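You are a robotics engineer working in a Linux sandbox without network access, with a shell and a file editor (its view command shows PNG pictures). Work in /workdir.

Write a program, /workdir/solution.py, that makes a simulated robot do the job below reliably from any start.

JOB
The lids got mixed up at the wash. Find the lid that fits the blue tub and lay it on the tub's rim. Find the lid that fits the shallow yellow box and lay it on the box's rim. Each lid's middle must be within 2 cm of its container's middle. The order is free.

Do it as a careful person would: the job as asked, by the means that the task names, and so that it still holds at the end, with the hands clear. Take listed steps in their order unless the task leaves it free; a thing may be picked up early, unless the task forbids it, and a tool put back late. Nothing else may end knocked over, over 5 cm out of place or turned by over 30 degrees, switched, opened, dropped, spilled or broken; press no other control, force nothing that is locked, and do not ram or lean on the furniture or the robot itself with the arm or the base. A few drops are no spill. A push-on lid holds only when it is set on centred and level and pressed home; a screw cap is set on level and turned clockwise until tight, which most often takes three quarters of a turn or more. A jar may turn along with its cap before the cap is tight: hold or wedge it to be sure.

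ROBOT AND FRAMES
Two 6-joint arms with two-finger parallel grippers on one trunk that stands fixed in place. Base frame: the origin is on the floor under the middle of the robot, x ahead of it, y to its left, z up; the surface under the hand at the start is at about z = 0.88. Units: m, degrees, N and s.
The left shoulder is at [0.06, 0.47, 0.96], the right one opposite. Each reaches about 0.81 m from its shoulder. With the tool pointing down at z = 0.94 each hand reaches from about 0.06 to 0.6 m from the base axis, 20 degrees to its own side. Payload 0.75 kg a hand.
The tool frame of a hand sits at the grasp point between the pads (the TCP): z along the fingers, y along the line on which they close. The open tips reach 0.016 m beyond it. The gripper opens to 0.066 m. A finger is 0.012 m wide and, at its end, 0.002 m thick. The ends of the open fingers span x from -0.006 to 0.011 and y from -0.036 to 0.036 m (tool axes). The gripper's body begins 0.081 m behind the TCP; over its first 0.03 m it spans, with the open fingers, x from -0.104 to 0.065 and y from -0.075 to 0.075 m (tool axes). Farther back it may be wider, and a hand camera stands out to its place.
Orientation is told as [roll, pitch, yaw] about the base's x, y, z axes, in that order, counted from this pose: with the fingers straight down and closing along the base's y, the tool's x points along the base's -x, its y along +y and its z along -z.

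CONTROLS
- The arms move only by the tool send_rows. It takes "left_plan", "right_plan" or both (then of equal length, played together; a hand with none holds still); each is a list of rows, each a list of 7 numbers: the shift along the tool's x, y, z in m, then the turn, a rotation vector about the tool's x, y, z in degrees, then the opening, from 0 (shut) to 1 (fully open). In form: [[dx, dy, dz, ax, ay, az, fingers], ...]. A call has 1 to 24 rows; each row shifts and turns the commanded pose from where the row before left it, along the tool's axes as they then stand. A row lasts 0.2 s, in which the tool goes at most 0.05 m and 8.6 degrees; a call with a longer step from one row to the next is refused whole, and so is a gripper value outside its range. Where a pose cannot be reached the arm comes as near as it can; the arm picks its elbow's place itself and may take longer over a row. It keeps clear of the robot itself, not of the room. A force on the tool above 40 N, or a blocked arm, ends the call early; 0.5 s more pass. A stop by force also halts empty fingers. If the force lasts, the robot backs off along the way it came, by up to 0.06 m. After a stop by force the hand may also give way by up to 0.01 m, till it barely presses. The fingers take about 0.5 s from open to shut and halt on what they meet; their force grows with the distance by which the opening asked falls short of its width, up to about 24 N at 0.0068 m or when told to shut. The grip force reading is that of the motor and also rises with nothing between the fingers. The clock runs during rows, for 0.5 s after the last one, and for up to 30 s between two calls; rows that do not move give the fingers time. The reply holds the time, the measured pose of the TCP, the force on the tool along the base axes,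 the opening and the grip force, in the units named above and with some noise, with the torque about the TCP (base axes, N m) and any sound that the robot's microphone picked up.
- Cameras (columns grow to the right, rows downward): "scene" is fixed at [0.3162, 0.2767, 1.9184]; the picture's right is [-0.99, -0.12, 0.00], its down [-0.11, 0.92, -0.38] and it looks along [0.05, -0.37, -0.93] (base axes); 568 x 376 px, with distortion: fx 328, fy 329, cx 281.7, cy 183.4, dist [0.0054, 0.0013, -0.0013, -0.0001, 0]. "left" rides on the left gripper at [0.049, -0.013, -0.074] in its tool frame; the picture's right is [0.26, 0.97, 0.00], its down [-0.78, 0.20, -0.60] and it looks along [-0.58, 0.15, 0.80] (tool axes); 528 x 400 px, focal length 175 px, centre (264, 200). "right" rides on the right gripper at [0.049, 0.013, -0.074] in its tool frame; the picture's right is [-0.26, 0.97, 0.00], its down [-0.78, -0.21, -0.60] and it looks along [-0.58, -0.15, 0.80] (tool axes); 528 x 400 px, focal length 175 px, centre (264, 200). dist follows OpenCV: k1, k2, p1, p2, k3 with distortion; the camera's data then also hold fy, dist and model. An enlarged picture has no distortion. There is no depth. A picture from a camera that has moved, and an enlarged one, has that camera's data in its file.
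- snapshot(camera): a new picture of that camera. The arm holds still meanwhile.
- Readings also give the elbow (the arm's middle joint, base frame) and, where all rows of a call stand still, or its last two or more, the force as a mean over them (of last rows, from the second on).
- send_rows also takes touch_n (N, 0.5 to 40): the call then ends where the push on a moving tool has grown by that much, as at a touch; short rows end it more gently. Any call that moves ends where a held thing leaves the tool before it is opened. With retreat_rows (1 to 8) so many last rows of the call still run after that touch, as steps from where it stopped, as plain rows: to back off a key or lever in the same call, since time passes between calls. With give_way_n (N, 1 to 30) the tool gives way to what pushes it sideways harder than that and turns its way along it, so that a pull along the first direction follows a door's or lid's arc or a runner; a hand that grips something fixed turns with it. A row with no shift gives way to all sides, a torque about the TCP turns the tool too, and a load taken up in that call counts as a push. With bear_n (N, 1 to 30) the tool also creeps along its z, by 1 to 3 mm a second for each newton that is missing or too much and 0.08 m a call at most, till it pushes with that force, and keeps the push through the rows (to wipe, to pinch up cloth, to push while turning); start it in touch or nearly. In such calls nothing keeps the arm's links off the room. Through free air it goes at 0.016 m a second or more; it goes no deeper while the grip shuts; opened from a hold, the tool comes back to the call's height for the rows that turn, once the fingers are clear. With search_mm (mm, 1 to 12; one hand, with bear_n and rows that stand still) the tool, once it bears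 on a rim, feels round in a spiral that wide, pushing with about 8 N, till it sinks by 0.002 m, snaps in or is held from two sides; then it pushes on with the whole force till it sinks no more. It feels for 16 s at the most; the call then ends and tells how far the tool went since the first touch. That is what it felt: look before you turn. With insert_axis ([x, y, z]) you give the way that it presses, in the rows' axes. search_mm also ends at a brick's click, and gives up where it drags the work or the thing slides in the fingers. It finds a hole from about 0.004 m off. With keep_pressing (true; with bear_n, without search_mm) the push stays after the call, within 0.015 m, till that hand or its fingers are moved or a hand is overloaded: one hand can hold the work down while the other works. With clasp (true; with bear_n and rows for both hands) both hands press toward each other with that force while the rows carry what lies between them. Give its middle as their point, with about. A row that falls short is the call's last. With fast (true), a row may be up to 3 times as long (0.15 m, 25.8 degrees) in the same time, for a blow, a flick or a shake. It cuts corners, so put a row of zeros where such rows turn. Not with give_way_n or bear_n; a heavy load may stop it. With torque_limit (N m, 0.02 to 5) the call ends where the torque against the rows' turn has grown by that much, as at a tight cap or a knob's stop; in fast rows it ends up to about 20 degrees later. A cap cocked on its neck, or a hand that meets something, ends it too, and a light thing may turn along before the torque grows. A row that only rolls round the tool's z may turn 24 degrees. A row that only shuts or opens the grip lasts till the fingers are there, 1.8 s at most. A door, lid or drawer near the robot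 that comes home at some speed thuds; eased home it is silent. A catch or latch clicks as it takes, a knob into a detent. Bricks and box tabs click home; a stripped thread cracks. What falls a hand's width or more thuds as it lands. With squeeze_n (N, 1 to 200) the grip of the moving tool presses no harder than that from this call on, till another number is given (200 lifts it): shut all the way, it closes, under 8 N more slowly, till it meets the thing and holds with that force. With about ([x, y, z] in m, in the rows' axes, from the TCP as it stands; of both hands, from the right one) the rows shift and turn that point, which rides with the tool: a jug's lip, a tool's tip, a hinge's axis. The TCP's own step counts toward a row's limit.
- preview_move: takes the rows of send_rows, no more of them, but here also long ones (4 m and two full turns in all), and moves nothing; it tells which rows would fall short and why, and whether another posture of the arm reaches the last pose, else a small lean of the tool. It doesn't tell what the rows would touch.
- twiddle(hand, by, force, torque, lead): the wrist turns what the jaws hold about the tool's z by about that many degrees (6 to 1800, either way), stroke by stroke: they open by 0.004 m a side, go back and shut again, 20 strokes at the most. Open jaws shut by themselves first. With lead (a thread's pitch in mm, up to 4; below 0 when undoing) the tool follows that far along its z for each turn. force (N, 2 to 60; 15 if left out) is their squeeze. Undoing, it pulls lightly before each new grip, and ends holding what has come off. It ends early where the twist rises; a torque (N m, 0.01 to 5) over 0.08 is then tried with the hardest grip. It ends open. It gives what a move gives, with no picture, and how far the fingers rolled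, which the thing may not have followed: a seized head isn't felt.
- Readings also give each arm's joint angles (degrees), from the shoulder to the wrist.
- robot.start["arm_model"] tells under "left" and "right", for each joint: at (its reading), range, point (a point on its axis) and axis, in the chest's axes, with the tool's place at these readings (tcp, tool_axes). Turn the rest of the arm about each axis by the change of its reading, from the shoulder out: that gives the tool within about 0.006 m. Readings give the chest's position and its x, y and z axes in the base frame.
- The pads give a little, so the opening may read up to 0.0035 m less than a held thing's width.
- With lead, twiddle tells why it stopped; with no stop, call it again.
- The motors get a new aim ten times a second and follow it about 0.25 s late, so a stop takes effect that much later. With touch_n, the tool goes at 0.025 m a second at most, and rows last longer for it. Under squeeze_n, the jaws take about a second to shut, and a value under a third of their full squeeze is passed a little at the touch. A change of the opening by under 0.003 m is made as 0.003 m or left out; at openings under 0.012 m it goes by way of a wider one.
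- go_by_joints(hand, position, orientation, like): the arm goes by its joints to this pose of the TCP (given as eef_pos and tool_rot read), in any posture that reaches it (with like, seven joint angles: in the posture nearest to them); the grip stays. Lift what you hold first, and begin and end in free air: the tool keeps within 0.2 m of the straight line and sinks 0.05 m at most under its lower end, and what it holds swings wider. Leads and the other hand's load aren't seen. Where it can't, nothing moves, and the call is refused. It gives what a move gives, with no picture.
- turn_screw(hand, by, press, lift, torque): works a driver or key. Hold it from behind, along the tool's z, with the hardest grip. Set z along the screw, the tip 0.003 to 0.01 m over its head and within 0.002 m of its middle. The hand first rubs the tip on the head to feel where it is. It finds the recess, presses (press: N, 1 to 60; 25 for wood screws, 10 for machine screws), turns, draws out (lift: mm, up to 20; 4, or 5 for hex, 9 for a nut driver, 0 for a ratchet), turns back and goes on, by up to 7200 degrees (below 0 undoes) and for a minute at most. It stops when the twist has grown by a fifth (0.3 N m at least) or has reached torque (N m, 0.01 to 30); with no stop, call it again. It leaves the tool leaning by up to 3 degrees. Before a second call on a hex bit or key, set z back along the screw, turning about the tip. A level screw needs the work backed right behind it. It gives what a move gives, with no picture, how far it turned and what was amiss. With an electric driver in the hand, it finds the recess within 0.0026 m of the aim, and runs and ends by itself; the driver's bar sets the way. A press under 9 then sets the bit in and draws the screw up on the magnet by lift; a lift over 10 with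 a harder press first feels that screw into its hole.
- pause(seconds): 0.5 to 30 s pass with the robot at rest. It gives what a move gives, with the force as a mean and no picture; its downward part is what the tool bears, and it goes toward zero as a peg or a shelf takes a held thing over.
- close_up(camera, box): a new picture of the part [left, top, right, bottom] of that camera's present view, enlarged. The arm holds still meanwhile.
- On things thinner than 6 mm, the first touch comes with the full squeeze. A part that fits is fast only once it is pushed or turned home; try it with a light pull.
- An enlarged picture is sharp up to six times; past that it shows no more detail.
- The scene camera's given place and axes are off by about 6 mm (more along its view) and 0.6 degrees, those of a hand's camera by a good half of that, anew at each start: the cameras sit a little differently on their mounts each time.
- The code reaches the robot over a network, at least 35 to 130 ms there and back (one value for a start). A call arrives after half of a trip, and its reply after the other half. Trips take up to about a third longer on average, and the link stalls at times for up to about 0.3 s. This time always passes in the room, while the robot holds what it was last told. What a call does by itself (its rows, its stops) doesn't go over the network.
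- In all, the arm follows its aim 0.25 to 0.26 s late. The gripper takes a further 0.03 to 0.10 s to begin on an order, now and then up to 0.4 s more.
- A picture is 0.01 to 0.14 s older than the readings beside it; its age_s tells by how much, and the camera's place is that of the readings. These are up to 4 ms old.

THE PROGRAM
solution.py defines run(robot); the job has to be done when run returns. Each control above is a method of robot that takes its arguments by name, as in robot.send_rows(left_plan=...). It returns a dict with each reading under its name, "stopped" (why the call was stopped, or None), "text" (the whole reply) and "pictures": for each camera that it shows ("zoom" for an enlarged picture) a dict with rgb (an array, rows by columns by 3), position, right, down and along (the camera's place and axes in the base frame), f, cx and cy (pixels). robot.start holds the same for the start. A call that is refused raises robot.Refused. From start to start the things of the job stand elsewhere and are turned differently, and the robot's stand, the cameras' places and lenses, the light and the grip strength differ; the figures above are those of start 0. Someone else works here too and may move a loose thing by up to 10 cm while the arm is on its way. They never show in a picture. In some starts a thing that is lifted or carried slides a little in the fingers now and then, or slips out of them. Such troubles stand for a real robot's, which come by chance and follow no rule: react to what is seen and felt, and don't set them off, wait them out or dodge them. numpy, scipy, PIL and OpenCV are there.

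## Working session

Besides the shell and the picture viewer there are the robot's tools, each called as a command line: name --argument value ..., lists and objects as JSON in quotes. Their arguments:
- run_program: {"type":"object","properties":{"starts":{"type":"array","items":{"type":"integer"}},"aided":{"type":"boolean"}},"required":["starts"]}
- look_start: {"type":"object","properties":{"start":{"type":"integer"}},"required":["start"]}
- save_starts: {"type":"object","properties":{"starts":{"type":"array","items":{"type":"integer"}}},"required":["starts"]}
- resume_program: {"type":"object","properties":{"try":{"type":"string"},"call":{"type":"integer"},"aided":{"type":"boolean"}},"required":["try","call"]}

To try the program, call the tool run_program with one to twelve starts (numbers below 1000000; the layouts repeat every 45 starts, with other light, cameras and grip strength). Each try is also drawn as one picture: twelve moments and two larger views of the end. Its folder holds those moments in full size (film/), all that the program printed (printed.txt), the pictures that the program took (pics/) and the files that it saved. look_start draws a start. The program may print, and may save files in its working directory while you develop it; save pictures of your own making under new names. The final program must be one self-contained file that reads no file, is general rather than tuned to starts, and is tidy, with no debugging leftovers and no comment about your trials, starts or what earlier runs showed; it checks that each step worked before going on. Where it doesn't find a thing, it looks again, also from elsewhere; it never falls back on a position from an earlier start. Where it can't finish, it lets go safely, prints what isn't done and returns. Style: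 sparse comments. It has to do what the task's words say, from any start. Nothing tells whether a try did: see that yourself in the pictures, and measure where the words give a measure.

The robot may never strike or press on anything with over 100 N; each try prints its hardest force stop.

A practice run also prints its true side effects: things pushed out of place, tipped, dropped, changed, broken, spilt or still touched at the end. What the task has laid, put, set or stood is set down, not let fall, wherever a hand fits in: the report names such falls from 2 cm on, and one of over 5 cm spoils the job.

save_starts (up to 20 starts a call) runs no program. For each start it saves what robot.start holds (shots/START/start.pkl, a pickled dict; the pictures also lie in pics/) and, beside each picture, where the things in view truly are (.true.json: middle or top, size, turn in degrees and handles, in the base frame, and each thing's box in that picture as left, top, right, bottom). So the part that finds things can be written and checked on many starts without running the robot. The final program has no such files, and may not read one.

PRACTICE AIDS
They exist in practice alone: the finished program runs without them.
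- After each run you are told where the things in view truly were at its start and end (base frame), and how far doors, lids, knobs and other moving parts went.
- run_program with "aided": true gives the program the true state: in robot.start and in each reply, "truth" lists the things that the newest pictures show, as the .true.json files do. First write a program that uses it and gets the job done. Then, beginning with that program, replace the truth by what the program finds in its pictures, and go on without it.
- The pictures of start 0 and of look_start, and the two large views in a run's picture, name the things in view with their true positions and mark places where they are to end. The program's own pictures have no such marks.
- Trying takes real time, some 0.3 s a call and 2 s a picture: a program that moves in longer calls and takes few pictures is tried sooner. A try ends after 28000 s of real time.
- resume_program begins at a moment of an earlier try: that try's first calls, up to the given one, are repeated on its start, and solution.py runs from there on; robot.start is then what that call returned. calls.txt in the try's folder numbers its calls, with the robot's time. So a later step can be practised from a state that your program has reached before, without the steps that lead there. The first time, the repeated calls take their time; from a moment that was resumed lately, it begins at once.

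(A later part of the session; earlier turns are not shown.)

```bash
cd /workdir/dev; ls; cat build.sh; wc -l *.py; cat a_base.py
```

```text
a_base.py
aided.py
b_arm.py
build.sh
c_plan.py
cover.py
d_see.py
data.py
e1.py
e2.py
e3.py
e_job.py
lg.sh
lib0.py
lm.py
mont.py
plantest.py
pt2.py
pt3.py
pt4.py
show.py
t1.py
t10.py
t11.py
t12.py
t13.py
t14.py
t15.py
t16.py
t17.py
t18.py
t19.py
t2.py
t3.py
t4.py
t5.py
t6.py
t7.py
t8.py
t9.py
v.py
vt.py
y_dbg.py
y_fault.py
z_log.py
#!/bin/bash
cd /workdir/dev
cat a_base.py b_arm.py c_plan.py d_see.py e_job.py > ../tmp/final.py
if [ "$1" = final ]; then cp ../tmp/final.py ../solution.py; else cat ../tmp/final.py z_log.py > ../solution.py; fi
cd /workdir/tmp && python -c "import ast;ast.parse(open('/workdir/solution.py').read())" && wc -l /workdir/solution.py
   130 a_base.py
    95 aided.py
   159 b_arm.py
   197 c_plan.py
    19 cover.py
   317 d_see.py
     7 data.py
    25 e1.py
    32 e2.py
    17 e3.py
   313 e_job.py
    80 lib0.py
    22 lm.py
    11 mont.py
    25 plantest.py
    11 pt2.py
    28 pt3.py
    30 pt4.py
     4 show.py
    18 t1.py
     5 t10.py
    24 t11.py
    15 t12.py
    15 t13.py
    30 t14.py
     5 t15.py
    17 t16.py
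    14 t17.py
    18 t18.py
    17 t19.py
     7 t2.py
    13 t3.py
    24 t4.py
    22 t5.py
    22 t6.py
    17 t7.py
    19 t8.py
    15 t9.py
    13 v.py
    20 vt.py
    26 y_dbg.py
    38 y_fault.py
    65 z_log.py
  2001 total
"""Lay the fitting lids on the blue tub and on the yellow box.

A lid is wider than the jaws open, so it is pinched by its faces at an edge, laid on the rim
a little short so that the lower finger stays outside the wall, and then pushed to the middle.
"""
import itertools
import warnings
from contextlib import suppress
from dataclasses import dataclass, replace

import cv2
import numpy as np
from scipy import ndimage
from scipy.spatial.transform import Rotation

TABLE = 0.88
UP = np.array([0.0, 0.0, 1.0])
TIP = 0.016
LID_THICKNESS = 0.008
FLANGE = 0.004
OVERHANG = 0.002
WALL = 0.003
STAND_RADIUS = 0.05


class Trouble(Exception):
    """A step did not work out."""


def rot_y(degrees):
    c, s = np.cos(np.radians(degrees)), np.sin(np.radians(degrees))
    return np.array([[c, 0, s], [0, 1, 0], [-s, 0, c]])


def rot_z(degrees):
    c, s = np.cos(np.radians(degrees)), np.sin(np.radians(degrees))
    return np.array([[c, -s, 0], [s, c, 0], [0, 0, 1]])


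def turn(vector):
    return Rotation.from_rotvec(vector).as_matrix()


def turn_vector(R):
    return Rotation.from_matrix(R).as_rotvec()


def heading(vector):
    return np.degrees(np.arctan2(vector[1], vector[0]))


def tool_axes(yaw, pitch, roll):
    """Fingers toward yaw and pitched below the level; at roll 0 the jaws close level."""
    return rot_z(yaw) @ rot_y(90 + pitch) @ rot_z(roll)


@dataclass(frozen=True)
class Pose:
    p: np.ndarray
    R: np.ndarray

    def __matmul__(self, other):
        return Pose(self.p + self.R @ other.p, self.R @ other.R)

    def __add__(self, shift):
        return Pose(self.p + shift, self.R)

    def inverse(self):
        return Pose(-self.R.T @ self.p, self.R.T)

    def apply(self, points):
        return np.asarray(points) @ self.R.T + self.p

    def at_height(self, z):
        return self + UP * (z - self.p[2])

    def gap(self, other):
        """Distance in m and angle in degrees to another pose."""
        angle = np.degrees(np.linalg.norm(turn_vector(self.R.T @ other.R)))
        return np.linalg.norm(other.p - self.p), angle

    def line_to(self, other, step, angle_step):
        distance, angle = self.gap(other)
        count = int(max(1, np.ceil(distance / step), np.ceil(angle / angle_step)))
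        vector = turn_vector(self.R.T @ other.R)
        return [Pose(self.p + (other.p - self.p) * k, self.R @ turn(vector * k))
                for k in np.arange(1, count + 1) / count]

    @property
    def yaw(self):
        return heading(self.R[:, 0])

    @property
    def tilt(self):
        return np.degrees(np.arccos(np.clip(self.R[2, 2], -1, 1)))

    def levelled(self):
        return Pose(self.p, rot_z(self.yaw))


@dataclass(eq=False)
class Thing:
    """A box-shaped thing. Its pose is the middle of its top, with x along its length."""
    name: str
    colour: str
    length: float
    width: float
    height: float
    hollow: bool
    pose: Pose = None
    stand: Pose = None

    def half(self, side):
        """Distance from the middle to a side; sides count quarter turns from +x."""
        return (self.length, self.width)[side % 2] / 2

    @property
    def depth(self):
        return self.height if self.hollow else LID_THICKNESS

    @property
    def raised(self):
        return self.pose.p[2] - self.depth > TABLE + 0.045


def lid_for(container):
    return Thing('lid of the ' + container.name, container.colour, container.length + 2 * OVERHANG,
                 container.width + 2 * OVERHANG, FLANGE, False)
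```

```bash
cd /workdir/dev; cat b_arm.py
```

```text
class Arm:
    """Kinematics and straight moves of one arm, with the joints' friction lag fed forward.

    pose is the tool as read from the motors, tool is where the cameras place it, and error lies between them.
    """
    JOINTS = [0, 1, 3, 4, 5, 6]
    LAG = np.array([0.25, 0.85, 0.55, 0.3, 0.35, 0.3])
    PARKED = np.array([-35.0, -45.0, 105.0, 0.0, 70.0, 0.0])
    FINGERS_DOWN = np.diag([-1.0, 1.0, -1.0])

    def __init__(self, robot, side, readings):
        self.robot, self.side, self.readings = robot, side, readings
        model = robot.start['arm_model'][side]
        points = np.array(model['point']) + robot.start['chest position']
        tcp = np.array(model['tcp']) + robot.start['chest position']
        self.sign = -1 if side == 'left' else 1
        self.limits = np.array(model['range'])[self.JOINTS]
        self.shoulder = points[1]
        upper = points[3] - points[1]
        self.upper = np.linalg.norm(upper)
        self.fore = np.linalg.norm(points[5] - points[3])
        self.hand = np.linalg.norm(tcp - points[5])
        outward = rot_z(self.sign * model['at'][0])[:, 0]
        self.crook = np.degrees(np.arctan2(upper @ outward, upper[2])) - model['at'][1]
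        self.opening = 1.0
        self.error = Pose(np.zeros(3), np.eye(3))
        self.sag = np.array([0.0, -0.7, -0.35, 0.0, 0.0, 0.0])
        self.command = self.forward(self.joints + self.sag)

    @property
    def pose(self):
        R = Rotation.from_euler('xyz', self.readings[self.side + '_tool_rot'], degrees=True).as_matrix()
        return Pose(np.array(self.readings[self.side + '_eef_pos']), R @ self.FINGERS_DOWN)

    @property
    def tool(self):
        return self.pose @ self.error

    @tool.setter
    def tool(self, seen):
        self.error = self.pose.inverse() @ seen

    @property
    def joints(self):
        return np.array(self.readings[self.side + '_joint angles'])[self.JOINTS]

    @property
    def width(self):
        return self.readings[self.side + '_gripper_width']

    def elbow(self, q):
        return self.shoulder + rot_z(self.sign * q[0]) @ rot_y(q[1] + self.crook)[:, 2] * self.upper

    def forward(self, q):
        fore = rot_z(self.sign * q[0]) @ rot_y(q[1] + q[2])
        R = fore @ rot_z(self.sign * q[3]) @ rot_y(q[4]) @ rot_z(self.sign * q[5])
        return Pose(self.elbow(q) + fore[:, 2] * self.fore + R[:, 2] * self.hand, R)

    def solve(self, pose, bend):
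        """Joint angles for a pose with the wrist bent to the given side, ranges aside."""
        wrist = pose.p - self.hand * pose.R[:, 2] - self.shoulder
        cosine = (wrist @ wrist - self.upper ** 2 - self.fore ** 2) / (2 * self.upper * self.fore)
        fold = np.arccos(np.clip(cosine, -1, 1))
        lean = np.arctan2(np.hypot(*wrist[:2]), wrist[2]) - np.arctan2(
            self.fore * np.sin(fold), self.upper + self.fore * np.cos(fold))
        swing, lift, fold = heading(wrist), np.degrees(lean) - self.crook, np.degrees(fold) + self.crook
        M = (rot_z(swing) @ rot_y(lift + fold)).T @ pose.R
        return np.array([self.sign * swing, lift, fold, self.sign * heading(bend * M[:2, 2]),
                         bend * np.degrees(np.arccos(np.clip(M[2, 2], -1, 1))),
                         self.sign * heading(bend * M[2, :2] * [-1, 1])])

    def slack(self, q):
        """Degrees left to the nearest joint stop, stretched or folded elbow, or straight wrist."""
        stops = np.minimum(q - self.limits[:, 0], self.limits[:, 1] - q).min()
        return min(stops, q[2] - self.crook - 18, 168 - q[2], abs(q[4]) - 14, 115 - abs(q[0]))

    def path_slack(self, poses, bend):
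        """The least slack on straight moves through the poses."""
        line = poses[:1] + [pose for a, b in zip(poses, poses[1:]) for pose in a.line_to(b, 0.03, 6)]
        q = np.array([self.solve(pose, bend) for pose in line])
        if len(q) > 1 and np.abs(np.diff(q, axis=0)).max() > 60:
            return -90.0
        return min(self.slack(row) for row in q)

    @property
    def bend(self):
        return 1 if self.joints[4] >= 0 else -1

    def note(self, reply):
        self.readings.update(reply)
        if reply['stopped'] or any('out of reach' in key for key in reply):
            self.command = self.forward(self.joints + self.sag)
        if reply['stopped']:
            raise Trouble(f"the {self.side} arm stopped: {reply['stopped']}")

    def swing_to(self, pose, bend):
        """Change posture through free air. Where the robot finds no way, a pose close by will do."""
        like = np.insert(self.solve(pose, bend), 2, 0).tolist()
        with warnings.catch_warnings():
            warnings.simplefilter('ignore')
            angles = Rotation.from_matrix(pose.R @ self.FINGERS_DOWN).as_euler('xyz', degrees=True).tolist()
        for goal in (pose + UP * rise for rise in (0, 0.003, 0.006, 0.009)):
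            with suppress(self.robot.Refused):
                reply = self.robot.go_by_joints(hand=self.side, position=goal.p.tolist(), orientation=angles, like=like)
                self.command, self.error = goal, Pose(np.zeros(3), np.eye(3))
                return self.note(reply)
        raise Trouble(f'the {self.side} arm finds no way to its next pose')

    @property
    def parked(self):
        return np.abs(self.joints - self.PARKED).max() < 6

    def park(self):
        self.swing_to(self.forward(self.PARKED), 1)

    def send(self, rows):
        for first in range(0, len(rows), 24):
            self.note(self.robot.send_rows(**{self.side + '_plan': rows[first:first + 24]}))

    def move(self, goal, step=0.03):
        goal, bend = goal @ self.error.inverse(), self.bend
        q = self.solve(self.pose, bend)
        lag = self.solve(self.command, bend) - q - self.sag
        line = self.pose.line_to(goal, step, 200 * step)
        swiftest = np.abs(np.diff([q] + [self.solve(pose, bend) for pose in line], axis=0)).max()
        if swiftest > 12:
            step *= max(0.25, 12 / swiftest)
            line = self.pose.line_to(goal, step, 200 * step)
        rows, travel = [], np.zeros(6)
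        for pose in line:
            change = (self.solve(pose, bend) - q + 180) % 360 - 180
            q = q + change
            lag = np.clip(lag + change * 2.5, np.minimum(lag, -self.LAG), np.maximum(lag, self.LAG))
            travel = np.where(travel * change > 0, travel + change, change)
            for aim in self.command.line_to(self.forward(q + self.sag + lag), 0.048, 8.4):
                row = self.command.inverse() @ aim
                rows.append([*row.p.tolist(), *np.degrees(turn_vector(row.R)).tolist(), self.opening])
                self.command = aim
        self.send(rows)
        if self.bend == bend:
            seen = self.solve(self.command, bend) - self.solve(self.pose, bend) - self.LAG * np.sign(travel)
            self.sag += np.where(np.abs(travel) > 1, 0.6, 0) * np.clip(seen - self.sag, -2, 2)

    def reach(self, goal, step=0.03, within=0.0015):
        """Move, and correct by the readings until the tool is there."""
        for _ in range(5):
            self.move(goal, step)
            distance, angle = self.tool.gap(goal)
            if distance < within and angle < 0.8:
                return
        if distance > 0.012:
            raise Trouble(f'the {self.side} hand does not get to its goal')

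    def set_jaws(self, opening, rows=1):
        stages = np.linspace(self.opening, opening, rows + 1)[1:]
        self.opening = float(opening)
        self.send([[0, 0, 0, 0, 0, 0, float(stage)] for stage in stages])
```

```bash
cd /workdir/dev; cat c_plan.py
```

```text
# The hand as balls (x, y, z, radius) in the tool frame: rail, camera, bracket, motor, wrist, finger roots.
HAND = np.array(
    [(x, y, -0.087, 0.012) for x in (-0.012, 0.012) for y in (-0.064, -0.04, 0.04, 0.064)]
    + [(0.052, 0, -0.077, 0.025), (-0.045, 0, -0.1, 0.025), (-0.087, 0, -0.118, 0.028)]
    + [(0, 0, -0.11, 0.036), (0, 0, -0.15, 0.038), (0, 0, -0.2, 0.045)]
    + [(x, y, -0.05, 0.014) for x in (-0.016, 0.016) for y in (-0.04, 0.04)])
BACK_OFF = 0.04
SURVEY_RISE = 0.06
CARRY_RISE = 0.1
SWING_RISE = 0.045
PUSH_RISE = 0.13
PUSH_GAP = 0.025


def obstacles(things, lifted=None):
    """The things and their stands as upright prisms: (pose of the top, half sizes, rounding, depth)."""
    prisms = []
    for thing in things:
        if thing is not lifted:
            prisms.append((thing.pose.levelled(), np.array([thing.half(0), thing.half(1)]), 0, thing.depth))
        if thing.stand:
            prisms.append((thing.stand, np.zeros(2), thing.half(0) - 0.005 if thing.hollow else STAND_RADIUS, 1))
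    return prisms


def clearance(tool, prisms):
    points, radii = tool.apply(HAND[:, :3]), HAND[:, 3]
    least = (points[:, 2] - radii).min() - TABLE
    for top, half, rounding, depth in prisms:
        local = (points - top.p) @ top.R
        beside = np.linalg.norm(np.maximum(np.abs(local[:, :2]) - half, 0), axis=1) - rounding
        above = np.maximum(local[:, 2], -depth - local[:, 2])
        least = min(least, (np.hypot(np.maximum(beside, 0), np.maximum(above, 0)) - radii).min())
    return least


def backed_off(tool, distance=BACK_OFF):
    return tool + -distance * rot_z(heading(tool.R[:, 2]))[:, 0]


def crowding(gap):
    return 6 * max(0, 1 - gap / 0.035) ** 2


def straining(slack):
    return 4 * max(0, 1 - slack / 20) ** 2


def tipped(pose, downhill, hinge, degrees):
    """The pose tilted toward a heading of its own frame, about a line through its point hinge."""
    axis = Pose(hinge, rot_z(downhill))
    return pose @ axis @ Pose(np.zeros(3), rot_y(degrees)) @ axis.inverse()


def take_pose(lid, grip):
    """The tool's pose for the pinch. The lid gets tipped on its stand, which keeps the hand's rail high."""
    inward = grip.R[:, 2]
    lever = STAND_RADIUS - grip.p @ inward
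    tilt = min(8, np.degrees(0.015 / lever))
    return tipped(lid.pose.levelled(), heading(inward), inward * STAND_RADIUS - UP * LID_THICKNESS, tilt) @ grip


def lay_pose(container, lid, grip, side, end):
    """The lid's pose at release: far edge on the rim, and short enough for the lower finger to pass the wall.

    grip is the tool in the lid's frame, side the gripped side, and end (0 or 1) the way round.
    """
    outward = rot_z(90 * side)[:, 0]
    tips = grip.apply([[-0.006, 0, TIP], [0.009, 0, TIP]]) @ outward
    short = container.half(side) - tips.min() + 0.01
    flat = Pose(container.pose.p + UP * FLANGE, rot_z(container.pose.yaw + 180 * end))
    flat = flat + flat.R @ outward * short
    for tilt in range(3, 19):
        pose = tipped(flat, 90 * side + 180, -outward * lid.half(side) - UP * FLANGE, tilt)
        if clearance(pose @ grip, []) > 0.016:
            break
    return pose


@dataclass
class Grasp:
    arm: Arm
    bend: int
    grip: Pose
    side: int
    end: int
    cost: float


def edge_grips(lid):
    """Pinches at the lid's edges whose lower finger misses the stand: (side, tool in the lid's frame, cost)."""
    for side, slant, roll in itertools.product(range(4), range(-40, 41, 5), (-90, 90)):
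        reach = lid.half(side + 1) - 0.022
        for along in np.linspace(-reach, reach, 2 * int(reach / 0.015) + 1):
            free = STAND_RADIUS + 0.003
            depth = min(0.02, lid.half(side) - np.sqrt(max(0, free ** 2 - max(0, abs(along) - 0.008) ** 2)))
            if depth > 0.016:
                R = tool_axes(90 * side + 180 + slant, 0, roll)
                tip = rot_z(90 * side) @ [lid.half(side) - depth, along, -LID_THICKNESS / 2]
                cost = (slant / 25) ** 2 + (along / reach) ** 2
                yield side, Pose(tip - R[:, 2] * TIP, R), cost


def carried(tool, height, pitch=0):
    """The tool raised, with its jaws closing upright."""
    return Pose(tool.p, tool_axes(heading(tool.R[:, 2]), pitch, np.copysign(90, tool.R[2, 1]))).at_height(height)


def aloft(tool, height):
    """Where swings to and from a pose near the work begin and end."""
    return carried(tool, height + SWING_RISE, 20)


def watch_pose(arm, point):
    """A pose from which the hand's camera looks down at the counter round a point."""
    yaw, distance = heading(point - arm.shoulder), np.linalg.norm((point - arm.shoulder)[:2])
    short = max(0.12, distance - 0.43)
    R = tool_axes(yaw, heading([short, 0.24]), 0)
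    return Pose(point - short * rot_z(yaw)[:, 0], R).at_height(TABLE + 0.37)


def slewed(tool, degrees):
    return Pose(tool.p, rot_z(degrees) @ tool.R)


def plan_grasp(arms, lid, container, others, height):
    """The arm, pinch and way round with the most room at both ends of the carry."""
    prisms = obstacles(others + [container, lid])
    later = obstacles(others + [container, lid], lifted=lid)
    options = []
    for side, grip, cost in edge_grips(lid):
        take = take_pose(lid, grip)
        ways = [(arm, bend) for arm in arms for bend in (1, -1) if arm.slack(arm.solve(take, bend)) > 2]
        if not ways:
            continue
        gap = min(clearance(take, prisms), clearance(backed_off(take), prisms))
        if gap < 0.006:
            continue
        # Close to the robot the counter is least likely to be cluttered.
        cost += crowding(gap) + 10 * max(0, np.hypot(*backed_off(take, 0.09).p[:2]) - 0.45)
        for end in (0, 1):
            give = lay_pose(container, lid, grip, side, end) @ grip
            for arm, bend in ways:
                slack = min(arm.slack(arm.solve(pose, bend)) for pose in (take, slewed(give, -4), slewed(give, 4)))
                if slack > 1:
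                    gap = min(clearance(give, later), clearance(backed_off(give), later))
                    if gap > 0.006:
                        total = cost + crowding(gap) + 0.7 * (arm.sign * grip.R[2, 1] < 0)
                        options.append((Grasp(arm, bend, grip, side, end, total + 1.5 * straining(slack)), take, give))
    best = None
    for grasp, take, give in sorted(options, key=lambda option: option[0].cost):
        if best and grasp.cost >= best.cost:
            break
        ready = backed_off(take)
        path = [aloft(ready, height), ready + UP * SURVEY_RISE, ready, take, carried(take, height),
                carried(give, height), give, backed_off(give), carried(backed_off(give), height)]
        slack = grasp.arm.path_slack(path, grasp.bend)
        grasp.cost += 0.3 * straining(slack)
        if slack > 2 and (best is None or grasp.cost < best.cost):
            best = grasp
    return best


@dataclass
class Push:
    arm: Arm
    bend: int
    start: Pose
    finish: Pose
    cost: float


def plan_push(arms, start, finish, things):
    """Shut fingers, pointing steeply down, whose leading edge goes from one point to another."""
    prisms = obstacles(things)
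    way = (finish - start) / np.linalg.norm(finish - start)
    outline = np.array([[-0.009, 0, 0.003], [0.011, 0, 0.003], [0.001, -0.005, 0.003], [0.001, 0.005, 0.003]])
    options = []
    for pitch, slant, roll in itertools.product((60, 72, 85), (0, -40, 40, -90, 90, 180), (0, 90, -90, 180)):
        if slant == 180 and pitch < 72:
            continue
        R = tool_axes(heading(way) + slant, pitch, roll)
        edge = max(outline @ R.T, key=lambda point: point @ way)
        ends = [Pose(start - edge, R), Pose(finish - edge, R)]
        gap = min(clearance(pose, prisms) for pose in ends)
        for arm, bend in itertools.product(arms, (1, -1)):
            slack = min(arm.slack(arm.solve(pose, bend)) for pose in [ends[0] + UP * PUSH_RISE] + ends)
            if slack > 2 and gap > 0.006:
                cost = (straining(slack) + crowding(gap) + ((pitch - 68) / 15) ** 2 + abs(slant) / 60
                        + 0.3 * (roll % 180 != 0))
                options.append(Push(arm, bend, *ends, cost))
    for push in sorted(options, key=lambda option: option.cost):
        if push.arm.path_slack([push.start + UP * PUSH_RISE, push.start, push.finish], push.bend) > 2:
            return push
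    return None
```

```bash
cd /workdir/dev; cat d_see.py
```

```text
# Corners round one finger in the tool frame, with y counted from its pad.
FINGER = np.array([(-0.008, -0.002, 0.02), (-0.008, 0.005, 0.02), (0.013, -0.002, 0.02), (0.013, 0.005, 0.02),
                   (0.022, 0.035, -0.03), (0.022, 0.07, -0.05), (-0.03, 0.07, -0.075), (-0.03, -0.002, -0.075)])


def colour_cast(rgb):
    """Channel gains that make the greyish parts of a picture grey, and the level at which it burns out."""
    pixels = rgb[::4, ::4].reshape(-1, 3) + 1
    white = max(225, np.percentile(pixels.min(axis=1), 99))
    pixels = pixels[(pixels.max(axis=1) < white - 10) & (pixels.max(axis=1) > 70)]
    gains = np.ones(3)
    for limit in (1.6, 1.35, 1.25):
        grey = pixels[(pixels * gains).max(axis=1) < limit * (pixels * gains).min(axis=1)]
        if len(grey) > 300:
            gains = np.median(grey[:, 1:2] / grey, axis=0)
    return gains, white


class View:
    """A picture with its camera."""

    def __init__(self, picture, cast=None):
        axes = np.stack([picture['right'], picture['down'], picture['along']], axis=1)
        self.pose = Pose(np.array(picture['position'], float), Rotation.from_matrix(axes).as_matrix())
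        self.focal = np.array([picture['f'], picture.get('fy', picture['f'])])
        self.centre = np.array([picture['cx'], picture['cy']])
        self.dist = picture.get('dist', np.zeros(5))
        rgb = np.asarray(picture['rgb'], np.float32)
        self.size = np.array(rgb.shape[1::-1])
        self.cast = gains, white = cast or colour_cast(rgb)
        unburnt = np.clip((white - 5 - rgb) / 35, 0, 1)
        self.rgb = (rgb * (1 + unburnt * (gains - 1))).astype(np.float32)
        self.free = np.pad(np.ones(self.size[::-1] - 4, np.uint8), 2)

    def project(self, points):
        local = (points - self.pose.p) @ self.pose.R
        x, y = np.moveaxis(local[..., :2] / np.maximum(local[..., 2:], 1e-3), -1, 0)
        k1, k2, p1, p2, k3 = self.dist
        r = np.minimum(x * x + y * y, 2)
        gain = 1 + r * (k1 + r * (k2 + r * k3)) + 2 * (p1 * y + p2 * x)
        return np.stack([x * gain + p2 * r, y * gain + p1 * r], axis=-1) * self.focal + self.centre - 0.5

    def shows(self, pixels):
        column, row = np.moveaxis(np.clip(pixels + 0.5, 0, self.size - 1).astype(int), -1, 0)
        return self.free[row, column] > 0

    def hide_fingers(self, tool, width):
        for sign in (-1, 1):
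            corners = self.project(tool.apply((FINGER + [0, width / 2, 0]) * [1, sign, 1]))
            cv2.fillConvexPoly(self.free, cv2.convexHull(corners.astype(np.int32)), 0)


def sample(image, pixels):
    return cv2.remap(image, pixels.astype(np.float32), None, cv2.INTER_LINEAR, borderMode=cv2.BORDER_REPLICATE)


def tint(rgb, colour):
    """How clearly pixels have the colour, from 0 to 1."""
    r, g, b = np.moveaxis(rgb, -1, 0)
    excess = 0.96 * b - np.maximum(r, g) + 2 if colour == 'blue' else g - b - 1.2 * np.abs(r - g)
    return np.clip((excess - 7) / (0.12 * rgb.max(axis=-1) + 3), 0, 1)


def outline(thing, inset=0.0, depth=0.0, count=120):
    """Points round a level rectangle in the thing's frame, and the outward direction at each."""
    points, outward = [], []
    for side in range(4):
        R = rot_z(90 * side)
        along = np.linspace(-1, 1, count) * (thing.half(side + 1) - inset - 0.007)
        points.append(R[:, 0] * (thing.half(side) - inset) + np.outer(along, R[:, 1]) - UP * depth)
        outward.append(np.tile(R[:, 0], (count, 1)))
    return np.concatenate(points), np.concatenate(outward)


def sighted_through(thing, points, eye):
    """Whether the lines from points to an eye, all in the thing's frame, cross its top."""
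    share = points[:, 2] / (points[:, 2] - eye[2] + 1e-9)
    crossing = points + share[:, None] * (eye - points)
    return (share > -0.05) & (share < 1) & np.all(np.abs(crossing[:, :2]) < [thing.half(0), thing.half(1)], axis=1)


def visible_edges(thing, pose, view, cover):
    """The thing's edges that face the camera and are not hidden under cover."""
    eye = pose.inverse().apply(view.pose.p)
    parts = [outline(thing)]
    points, outward = outline(thing, depth=thing.height)
    facing = np.sum((eye - points) * outward, axis=1) > 0
    parts.append((points[facing], outward[facing]))
    if thing.hollow:
        parts.append(outline(thing, WALL))
        points, outward = outline(thing, WALL, thing.height - WALL)
        open_to_view = sighted_through(thing, points, eye)
        parts.append((points[open_to_view], outward[open_to_view]))
    points, outward = (np.concatenate(part) for part in zip(*parts))
    pixels = view.project(pose.apply(points))
    keep = view.shows(pixels)
    if cover:
        to_cover = cover.pose.inverse()
        keep &= ~sighted_through(cover, (to_cover @ pose).apply(points), to_cover.apply(view.pose.p))
    spacing = np.linalg.norm(np.diff(pixels, axis=0, append=pixels[-1:]), axis=1)
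    run = np.cumsum(keep * ndimage.median_filter(spacing, 3))
    picked = np.unique(np.searchsorted(run, np.linspace(0, run[-1], 240)[1:-1]))
    return points[picked], outward[picked]


def edge_steps(view, thing, pose, points, outward, span):
    """Search across each edge point for sharp steps with the thing's colour on their inner side.

    Returns the search directions, the steps' offsets and weights, and the colour just inside each point.
    """
    pixels = view.project(pose.apply(points))
    tangents = view.project(pose.apply(points + 0.001 * np.cross(UP, outward))) - pixels
    tangents /= np.linalg.norm(tangents, axis=1, keepdims=True) + 1e-9
    normals = tangents[:, ::-1] * [1, -1]

    def inside(others):
        return np.sum((pixels - view.project(pose.apply(others))) * normals, axis=1)

    normals *= np.sign(inside(points * [0.5, 0.5, 0]))[:, None]
    offsets = np.arange(-span - 45, span + 6)
    lines = pixels[:, None] + normals[:, None] * offsets[:, None]
    rgb = np.mean([sample(view.rgb, lines + tangents[:, None] * k) for k in (-3, -1.5, 0, 1.5, 3)], axis=0)
    slope = ndimage.gaussian_filter1d(rgb, 0.7, axis=1, order=1)
    sharp = np.linalg.norm(slope - ndimage.median_filter(slope, (1, 13, 1)), axis=2)
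    strength = np.clip((sharp - 1.5) / (sharp + 3), 0, 1)
    glare = 0.6 * np.clip((rgb.min(axis=2) - view.cast[1] + 35) / 15, 0, 1)
    colour = np.roll(ndimage.maximum_filter1d(np.maximum(tint(rgb, thing.colour), glare), 3, axis=1), 3, axis=1)
    before, after = np.roll(sharp, 1, axis=1), np.roll(sharp, -1, axis=1)
    weights = strength * (0.1 + 0.9 * colour) * (sharp > before) * (sharp >= after)
    if not thing.hollow:
        # A lid's top is plain: steps with further steps inside them belong to something else.
        top = points * [1, 1, 0]
        clutter = np.cumsum(np.maximum(strength - 0.25, 0), axis=1)
        near, far = (np.take_along_axis(clutter, np.clip(np.arange(len(offsets)) - back.astype(int)[:, None], 0, None), 1)
                     for back in (np.clip(inside(top), 0, 15) + 4, np.clip(inside(top - 0.04 * outward), 4, 45)))
        weights *= 0.2 + 0.8 * np.exp(-1.5 * np.maximum(near - far, 0))
    weights *= (np.abs(offsets) <= span) & view.shows(lines)
    peaks = offsets + 0.5 * (before - after) / np.minimum(before + after - 2 * sharp, -1e-6)
    best = np.argsort(-weights, axis=1)[:, :4 + span // 15]
    return normals, np.take_along_axis(peaks, best, 1), np.take_along_axis(weights, best, 1), colour[:, span + 45]


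@dataclass
class Fit:
    """score is about the share of the outline that lies on edges; support leaves out where it seems hidden."""
    u: np.ndarray
    pose: Pose
    score: float
    support: float

    @property
    def good(self):
        return self.score > 0.17 and self.support > 0.42


@dataclass
class Leeway:
    """How a pose may be off: standard deviations of shifts, and of turns about a pivot."""
    pivot: np.ndarray
    shifts: np.ndarray
    degrees: tuple

    def moved(self, pose, u):
        R = turn(np.radians(self.degrees) * u[3:])
        return Pose(self.pivot + R @ (pose.p - self.pivot) + u[:3] @ self.shifts, R @ pose.R)


def match(view, thing, guess, leeway, cover, base, blurs, span=None):
    """Distinct fits near guess moved by base, best first, from random draws of edge steps."""
    noise = 2.5
    pose = leeway.moved(guess, base)
    points, outward = visible_edges(thing, pose, view, cover)
    if len(points) < 20:
        return []
    nudged = [leeway.moved(guess, base + 0.01 * axis) for axis in np.eye(6)]
    pixels = view.project(pose.apply(points))
    rates = np.stack([view.project(other.apply(points)) - pixels for other in nudged], axis=2) / 0.01
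    span = span or int(np.clip(2.5 * np.percentile(np.linalg.norm(rates, axis=2), 80), 8, 110))
    normals, peaks, weights, colour = edge_steps(view, thing, pose, points, outward, span)
    rates = np.einsum('ni,nik->nk', normals, rates)
    likely = np.exp(-0.5 * peaks ** 2 / (2 * np.sum(rates ** 2, axis=1, keepdims=True) + 4))
    chances = (likely * weights ** 2).ravel() + 1e-12
    drawn = np.random.default_rng(0).choice(len(chances), (60 + 8 * span, 6), p=chances / chances.sum())
    rows = rates[drawn // peaks.shape[1]]
    trials = rows.transpose(0, 2, 1) @ np.linalg.solve(rows @ rows.transpose(0, 2, 1) + 2 * np.eye(6),
                                                       peaks.ravel()[drawn][..., None])
    trials = base + np.vstack([np.zeros(6), trials[..., 0]])
    for blur in blurs:
        misses = (peaks - ((trials - base) @ rates.T)[..., None]).astype(np.float32)
        pulls = weights * np.exp(-0.5 * np.minimum((misses / blur) ** 2, 50))
        nearest = pulls.argmax(axis=2)[..., None]
        miss, pull = (np.take_along_axis(values, nearest, 2)[..., 0] for values in (misses, pulls))
        weighted = pull[:, None] * rates.T / noise ** 2
        information = weighted @ rates + np.eye(6)
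        trials = trials + np.linalg.solve(information, weighted @ miss[..., None] - trials[..., None])[..., 0]
    scores = pull.sum(axis=1) / (len(points) + 20) - 0.007 * np.sum(trials ** 2, axis=1)
    fits = []
    for k in np.argsort(-scores)[:100]:
        if all(np.abs(rates @ (trials[k] - other.u)).mean() > 2.5 for other in fits):
            support = pull[k].sum() / (0.1 + 0.9 * colour).sum()
            fits.append(Fit(trials[k], leeway.moved(guess, trials[k]), scores[k], support))
    return fits


def fit(view, thing, guess, leeway, cover=None):
    """The pose near a guess at which the thing's edges best match the picture."""
    fits = match(view, thing, guess, leeway, cover, np.zeros(6), (6, 4, 3, 3))
    for count, span, blurs in (8, 20, (4, 3, 2, 2)), (4, 10, (2, 1.5, 1.5)), (3, 6, (1.5, 1.2, 1, 1)):
        fits = [new for old in fits[:count] for new in match(view, thing, guess, leeway, cover, old.u, blurs, span)[:1]]
        fits.sort(key=lambda result: -result.score)
    return fits[0] if fits else Fit(np.zeros(6), guess, 0, 0)


def sight_leeway(view, pose, across, height, tilt, yaw):
    """Leeway of a pose seen from above, where a change of height runs along the line of sight."""
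    sight = view.pose.p - pose.p
    return Leeway(pose.p, np.array([[across, 0, 0], [0, across, 0], sight / sight[2] * height]), (tilt, tilt, yaw))


def sightings(view, thing, count=3):
    """Rough level poses of the best rectangles of the thing's colour and size anywhere within reach."""
    cell = 0.003
    grid = np.stack(np.meshgrid(np.arange(0.12, 0.9, cell), np.arange(-0.8, 0.8, cell), 0), axis=-1)[:, :, 0]
    radius = int(thing.length / cell * 0.65)
    around = np.stack(np.meshgrid(*[np.arange(-radius, radius + 1) * cell] * 2, 0), axis=-1)[:, :, 0]
    best = np.zeros(grid.shape[:2] + (3,))
    for z in TABLE + np.array([0.01, 0.07, 0.13, 0.19]):
        pixels = view.project(grid + UP * z)
        rgb = cv2.GaussianBlur(sample(view.rgb, pixels), (0, 0), 0.8)
        colour = (tint(rgb, thing.colour) * view.shows(pixels)).astype(np.float32)
        # Slopes are squared as complex numbers, so that opposite ones add up and crossing ones cancel.
        slopes = np.sum((np.gradient(rgb, axis=1) + 1j * np.gradient(rgb, axis=0)) ** 2, axis=2)
        slopes *= cv2.dilate(colour, np.ones((3, 3))) / (np.abs(slopes) + 150)
        for yaw in range(0, 180, 6):
            beyond = np.abs(around @ rot_z(yaw))[..., :2] - [thing.half(0), thing.half(1)]
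            border = np.exp(-0.5 * (beyond.max(axis=2) / 0.004) ** 2)
            border *= np.sign(beyond[..., 0] - beyond[..., 1]) / border.sum()
            body = (beyond.max(axis=2) < 0) * 1.0
            edges = cv2.filter2D((slopes * np.exp(-2j * np.radians(yaw))).real.astype(np.float32), -1, border)
            score = edges * np.sqrt(np.maximum(cv2.filter2D(colour, -1, body / body.sum()), 0))
            better = score > best[..., 0]
            best[better] = np.stack(np.broadcast_arrays(score[better], z, yaw), axis=1)
    poses = []
    while len(poses) < count and best[..., 0].max() > 0.08:
        at = np.unravel_index(best[..., 0].argmax(), grid.shape[:2])
        pose = Pose(grid[at] + UP * best[at][1], rot_z(best[at][2]))
        poses.append(pose)
        for z in np.unique(best[..., 1]):
            spot = pose.p + (view.pose.p - pose.p) * (z - pose.p[2]) / (view.pose.p[2] - pose.p[2])
            best[(best[..., 1] == z) & (np.linalg.norm((grid - spot)[..., :2], axis=2) < 0.5 * thing.width), 0] = 0
    return poses


def spill(view, thing, pose):
    """How much of a band round the thing's silhouette has its colour too."""
    band = np.zeros_like(view.free)
    for inset, value in (-0.022, 1), (-0.004, 0):
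        corners = np.concatenate([outline(thing, inset, depth, 2)[0] for depth in (0, thing.depth)])
        cv2.fillConvexPoly(band, cv2.convexHull(view.project(pose.apply(corners)).round().astype(np.int32)), value)
    colours = tint(view.rgb[band * view.free > 0], thing.colour)
    return colours.sum() / (len(colours) + 1)


def seen_grip(view, lid, pose, grip):
    """The grip moved to where the upper finger shows on the top of the held lid."""
    steps = np.linspace(-0.04, 0.04, 81)
    along, across = np.meshgrid(steps, steps)
    shifts = along[..., None] * grip.R[:, 2] + across[..., None] * grip.R[:, 0]
    points = (grip.apply([0, 0, TIP]) + shifts) * [1, 1, 0]
    on_lid = np.all(np.abs(points[..., :2]) < [lid.half(0) - 0.002, lid.half(1) - 0.002], axis=2)
    rgb = sample(view.rgb, view.project(pose.apply(points)))
    contrast = np.linalg.norm(rgb - np.median(rgb[on_lid], axis=0), axis=2) * (1 - 0.8 * tint(rgb, lid.colour))
    covered = np.clip(contrast / np.percentile(contrast[on_lid], 99) * 6 - 2, -1, 1) * on_lid
    wedge = (along < 0) & (np.abs(across) < 0.005 - 0.3 * along)
    overlap = cv2.filter2D(covered, -1, wedge * 1.0, borderType=cv2.BORDER_CONSTANT)
    best = np.unravel_index(overlap.argmax(), overlap.shape)
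    return grip + shifts[best] if overlap[best] > 30 and np.linalg.norm(shifts[best]) < 0.022 else grip


def share_in_view(view, thing, pose):
    """How much of the outline is in the picture with room to spare, with weight on the worst side."""
    sides = view.shows(view.project(pose.apply(outline(thing, -0.012, count=12)[0]))).reshape(4, -1).mean(axis=1)
    return (sides.mean() + sides.min()) / 2


class Scene:
    """The fixed camera."""

    def __init__(self, robot):
        self.robot = robot
        self.shift = np.zeros(3)
        self.whole = None

    def view(self, picture, cast=None):
        return View({**picture, 'position': picture['position'] + self.shift}, cast)

    def overview(self):
        self.whole = self.view(self.robot.snapshot(camera='scene')['pictures']['scene'])
        return self.whole

    def zoom(self, thing, pose):
        pixels = self.whole.project(pose.apply(outline(thing, -0.06, count=2)[0]))
        box = np.clip([pixels.min(axis=0), pixels.max(axis=0)], 0, self.whole.size).astype(int)
        if np.min(box[1] - box[0]) < 25:
            return self.overview()
        reply = self.robot.close_up(camera='scene', box=box.ravel().tolist())
        return self.view(reply['pictures']['zoom'], self.whole.cast)

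    def locate(self, thing, guess, *spreads, cover=None):
        view = self.zoom(thing, guess)
        return fit(view, thing, guess, sight_leeway(view, guess, *spreads), cover)

    def along_sight(self, pose, rise):
        sight = self.whole.pose.p - pose.p
        return pose + sight / sight[2] * rise
```

```bash
cd /workdir/dev; cat e_job.py
```

```text
ROUNDS = 4
CENTRED = 0.007
TOLERANCE = 0.016


class Job:
    def __init__(self, robot):
        self.robot = robot
        self.mishaps = (Trouble, robot.Refused)
        readings = dict(robot.start)
        self.arms = [Arm(robot, side, readings) for side in ('left', 'right')]
        self.scene = Scene(robot)
        containers = [Thing('blue tub', 'blue', 0.14, 0.1, 0.056, True),
                      Thing('yellow box', 'yellow', 0.22, 0.15, 0.031, True)]
        self.pairs = [(container, lid_for(container)) for container in containers]
        self.laid = set()

    @property
    def things(self):
        return [thing for pair in self.pairs for thing in pair if thing.pose]

    @property
    def height(self):
        """The height for carrying."""
        return max([thing.pose.p[2] for thing in self.things], default=TABLE + 0.15) + CARRY_RISE

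    def hand_view(self, arm):
        view = View(self.robot.snapshot(camera=arm.side)['pictures'][arm.side])
        view.hide_fingers(arm.pose, arm.width)
        return view

    def spots(self, thing, thorough):
        """Places that may hold a thing of this colour and size, each with a picture of it."""
        for spot in sightings(self.scene.overview(), thing):
            yield self.scene.zoom(thing, spot), spot
        for arm, y in itertools.product(self.arms, (0.35, 0.08)) if thorough else ():
            arm.swing_to(watch_pose(arm, np.array([0.47, -arm.sign * y, TABLE])), 1)
            view = self.hand_view(arm)
            arm.park()
            for spot in sightings(view, thing, 2):
                yield view, spot

    def search(self, container, lid, thorough):
        """Find the two separate things that best fit the shapes of a container and its lid."""
        fits = {container: [], lid: []}
        for view, spot in self.spots(container, thorough):
            for thing, quarter in itertools.product(fits, (0, 90)):
                result = fit(view, thing, slewed(spot, quarter), sight_leeway(view, spot, 0.018, 0.06, 0, 6))
                fits[thing] += [result] if result.good else []

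        def apart(a, b):
            level = self.scene.along_sight(a.pose, b.pose.p[2] - a.pose.p[2])
            return level.gap(b.pose)[0] > 0.75 * container.width

        choices = [(a, b) for a in fits[container] for b in fits[lid] if apart(a, b)]
        if not choices:
            raise Trouble(f'the {container.name} and its lid are not both in sight')
        for thing, result in zip(fits, max(choices, key=lambda pair: pair[0].score + pair[1].score)):
            closer = self.scene.locate(thing, result.pose, 0.02, 0.03, 0, 4)
            thing.pose = closer.pose if closer.good else result.pose
        if not container.raised:
            self.ground(container)
        for thing in fits:
            thing.stand = thing.pose + -UP * thing.depth if thing.raised else None

    def ground(self, container):
        """Put a container on the table. The first time, part of its miss is laid to the camera's height."""
        if not self.scene.shift.any():
            self.scene.shift = UP * 0.6 * (TABLE + container.height - container.pose.p[2])
            for thing in self.things:
                thing.pose += self.scene.shift
        container.pose = self.scene.along_sight(container.pose, TABLE + container.height - container.pose.p[2])

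    def lookout(self, arm, bend, thing, start, pitches=(0,)):
        """A pose near start and as high from which the hand's camera sees the thing well, and how well."""
        view = self.hand_view(arm)
        across = rot_z(heading(start.R[:, 2]))[:, 1]
        options = []
        for pitch, x, y in itertools.product(pitches, *[np.linspace(-0.12, 0.12, 13)] * 2):
            pose = Pose(start.p + [x, y, 0], turn(np.radians(pitch) * across) @ start.R)
            share = share_in_view(view, thing, arm.pose @ pose.inverse() @ thing.pose)
            options.append((share - 0.004 * pitch - 2 * np.hypot(x, y), pose, share))
        for _, pose, share in sorted(options, key=lambda option: -option[0]):
            if arm.path_slack([pose, start], bend) > 2:
                return pose, share
        return start, 0

    def survey(self, arm, thing, shift, degrees, behind=0.0):
        """The tool's pose as the hand's camera tells it from a thing, or None."""
        leeway = Leeway(arm.pose.apply([0, 0, -behind]), np.eye(3) * shift, (degrees,) * 3)
        result = fit(self.hand_view(arm), thing, arm.pose @ arm.tool.inverse() @ thing.pose, leeway)
        return thing.pose @ result.pose.inverse() @ arm.pose if result.good else None

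    def approach(self, arm, bend, thing, start, pitches=(0,)):
        """Swing over a thing, place the tool by it, and go to start."""
        arm.swing_to(self.lookout(arm, bend, thing, start, pitches)[0], bend)
        tool = self.survey(arm, thing, 0.02, 3, arm.hand)
        if not tool:
            raise Trouble(f'the {thing.name} is not where it was seen')
        arm.tool = tool
        arm.move(start)

    def let_go(self, arm, opening=1.0):
        """Opening lowers the under finger, and the lid's edge with it."""
        arm.set_jaws(opening, 5)
        arm.move(backed_off(arm.tool), 0.01)
        arm.move(carried(arm.tool, self.height))

    def take(self, grasp, lid):
        arm, take = grasp.arm, take_pose(lid, grasp.grip)
        ready = backed_off(take)
        self.approach(arm, grasp.bend, lid, aloft(ready, self.height), (0, 10, 20, 30))
        arm.reach(ready + UP * SURVEY_RISE)
        arm.tool = self.survey(arm, lid, 0.005, 1.5, arm.hand) or arm.tool
        arm.reach(ready)
        try:
            for _ in range(3):
                arm.reach(take, 0.01)
                arm.set_jaws(0.25, 4)
                arm.set_jaws(0)
                if FLANGE + 0.001 < arm.width < LID_THICKNESS + 0.004:
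                    return
                # The pads have caught the thin flange or nothing, so the tool is further back than it seemed.
                arm.set_jaws(1, 5)
                arm.tool = backed_off(arm.tool, 0.012)
            raise Trouble(f'the pinch does not catch the {lid.name}')
        except self.mishaps:
            self.let_go(arm)
            raise

    def check_hold(self, grasp, lid, across, height, degrees):
        """Place the tool and its grip by the scene camera's view of the held lid, if there is such a view."""
        arm = grasp.arm
        if arm.width < FLANGE / 2:
            raise Trouble(f'the {lid.name} has slipped out')
        guess = arm.tool @ grasp.grip.inverse()
        view = self.scene.zoom(lid, guess)
        result = fit(view, lid, guess, sight_leeway(view, arm.tool, across, height, degrees, 2 * degrees))
        if result.good:
            grasp.grip = seen_grip(view, lid, result.pose, grasp.grip)
            arm.tool = result.pose @ grasp.grip
        return result.good

    def seen_in_place(self, container, lid, pose):
        """Whether the scene camera sees the container where it was, past a lid at pose."""
        return self.scene.locate(container, container.pose, 0.001, 0, 0, 1, cover=replace(lid, pose=pose)).good

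    def aim(self, grasp, container, lid):
        """Place the held lid and the container relative to each other."""
        arm = grasp.arm
        above = carried(lay_pose(container, lid, grasp.grip, grasp.side, grasp.end) @ grasp.grip, self.height)
        lookout, share = self.lookout(arm, grasp.bend, container, above)
        arm.move(above)
        arm.move(lookout)
        held = self.check_hold(grasp, lid, 0.02, 0.02, 4)
        if held and self.seen_in_place(container, lid, arm.tool @ grasp.grip.inverse()):
            # From above, height shows only as size, so a full view from the side gets half the say.
            tool = share > 0.75 and self.survey(arm, container, 0.007, 2)
            if tool:
                arm.tool = self.scene.along_sight(arm.tool, np.clip(tool.p[2] - arm.tool.p[2], -0.025, 0.025) / 2)
            return
        tool = self.survey(arm, container, 0.02, 3)
        if not tool or held and tool.gap(arm.tool)[0] > 0.03:
            raise Trouble(f'the {container.name} is not where it was seen')
        if held:
            container.pose = (arm.tool @ tool.inverse() @ container.pose).levelled()
        else:
            arm.tool = tool

    def lower(self, grasp, lid, pose):
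        """Bring the held lid down to just above a pose; pressing on would shove what it is laid on."""
        arm = grasp.arm
        arm.move(carried(pose @ grasp.grip, self.height))
        for rise, step, across, degrees in (0.045, 0.022, 0.008, 1.5), (0.02, 0.01, 0.008, 1.5), (0.005, 0.006, 0.004, 1):
            arm.move(pose @ grasp.grip + UP * rise, step)
            self.check_hold(grasp, lid, across, 0, degrees)
        distance, angle = arm.tool.gap(pose @ grasp.grip + UP * rise)
        if distance > 0.012 or angle > 8:
            raise Trouble(f'the {lid.name} does not get to its place')

    def bring(self, container, lid):
        """Carry a lid to its container's rim, or else back to where it was."""
        others = [thing for thing in self.things if thing not in (container, lid)]
        grasp = plan_grasp(self.arms, lid, container, others, self.height)
        if not grasp:
            raise Trouble(f'no hand can take the {lid.name} to the rim')
        arm = grasp.arm
        self.take(grasp, lid)
        take, error, home = arm.tool, arm.error, arm.tool @ grasp.grip.inverse()
        try:
            arm.move(take + UP * 0.02, 0.01)
            arm.move(carried(take, self.height))
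            self.aim(grasp, container, lid)
            laid = lay_pose(container, lid, grasp.grip, grasp.side, grasp.end)
            self.lower(grasp, lid, laid)
            if not (self.seen_in_place(container, lid, laid) or self.survey(arm, container, 0.004, 1.5)):
                raise Trouble(f'the {container.name} is no longer under its lid')
        except self.mishaps:
            with suppress(*self.mishaps):
                arm.move(carried(arm.tool, self.height))
                if arm.width > FLANGE / 2:
                    arm.error = error
                    self.lower(grasp, lid, home)
            self.let_go(arm)
            raise
        lid.pose = laid.levelled().at_height(container.pose.p[2] + LID_THICKNESS)
        self.laid.add(lid)
        self.let_go(arm, 0.55 if laid.tilt < 5 else 1)

    def check_lid(self, container, lid):
        """Measure a laid lid afresh, if the scene camera sees it."""
        guess = lid.pose.at_height(container.pose.p[2] + LID_THICKNESS - 0.002)
        result = self.scene.locate(lid, guess, 0.012, 0.002, 2, 7)
        if result.good:
            lid.pose = result.pose.levelled()
        return result.good

    def push(self, container, lid):
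        """Push the lid's most overhanging edge home with shut fingers."""
        offset = container.pose.inverse().apply(lid.pose.p)[:2]
        side = int(np.argmax([*offset, *-offset]))
        outward = container.pose.R @ rot_z(90 * side)[:, 0]

        def way_left():
            return (lid.pose.p - container.pose.p) @ outward

        edge = lid.pose.at_height(container.pose.p[2] + 0.002).p + outward * lid.half(side)
        push = plan_push(self.arms, edge + outward * PUSH_GAP, edge - outward * way_left(), self.things)
        if not push:
            raise Trouble(f'no hand can push the {lid.name} further')
        arm, above = push.arm, push.start + UP * PUSH_RISE
        self.approach(arm, push.bend, lid, above)
        arm.set_jaws(0)
        try:
            arm.reach(push.start, 0.02)
            stroke = PUSH_GAP + way_left() - 0.01
            for _ in range(4):
                arm.move(arm.tool + -outward * stroke, 0.005)
                lid.pose += -outward * min(stroke, way_left())
                if not self.check_lid(container, lid) or way_left() < 0.002:
                    break
                stroke = way_left()
        finally:
            arm.move(push.start, 0.015)
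            arm.move(above)

    def withdraw(self):
        for arm in self.arms:
            if not arm.parked:
                if arm.tool.p[2] < self.height + SWING_RISE - 0.01:
                    with suppress(*self.mishaps):
                        arm.move(arm.tool.at_height(self.height + SWING_RISE))
                arm.park()
                arm.set_jaws(1)

    def miss(self, container, lid):
        """How far a laid lid's middle is from its container's."""
        self.withdraw()
        if self.check_lid(container, lid):
            # Little of a covered container shows, so it takes clear signs to believe that it has moved.
            view = self.scene.zoom(container, container.pose)
            stayed, moved = (fit(view, container, container.pose, sight_leeway(view, container.pose, *spreads), lid)
                             for spreads in ((0.002, 0, 0, 1), (0.015, 0, 0, 5)))
            if moved.score > max(0.4, stayed.score + 0.2):
                container.pose = moved.pose
        else:
            arm = min(self.arms, key=lambda arm: arm.sign * lid.pose.p[1])
            arm.swing_to(watch_pose(arm, lid.pose.p), 1)
            if not self.survey(arm, lid, 0.02, 3, arm.hand):
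                self.laid.discard(lid)
                raise Trouble(f'the {lid.name} is not seen on the rim')
        return np.linalg.norm((lid.pose.p - container.pose.p)[:2])

    def attempt(self, container, lid, thorough):
        self.withdraw()
        if lid not in self.laid:
            self.search(container, lid, thorough)
            for other in self.pairs:
                if not other[0].pose:
                    with suppress(Trouble):
                        self.search(*other, False)
            self.bring(container, lid)
        for _ in range(3):
            if self.miss(container, lid) < CENTRED:
                break
            self.push(container, lid)

    def unfinished(self):
        left = []
        for container, lid in self.pairs:
            with suppress(*self.mishaps):
                if lid in self.laid and self.miss(container, lid) < TOLERANCE:
                    continue
            left.append((container, lid))
        return left


def run(robot):
    job = Job(robot)
    left = job.pairs
    for attempts in range(ROUNDS):
        for container, lid in left:
            try:
                job.attempt(container, lid, attempts > 0)
            except job.mishaps as mishap:
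                print(f'{container.name}: {mishap}')
        left = job.unfinished()
        if not left:
            break
    with suppress(*job.mishaps):
        job.withdraw()
    for container, _ in left:
        print(f'Not done: the lid does not lie centred on the {container.name}.')
```

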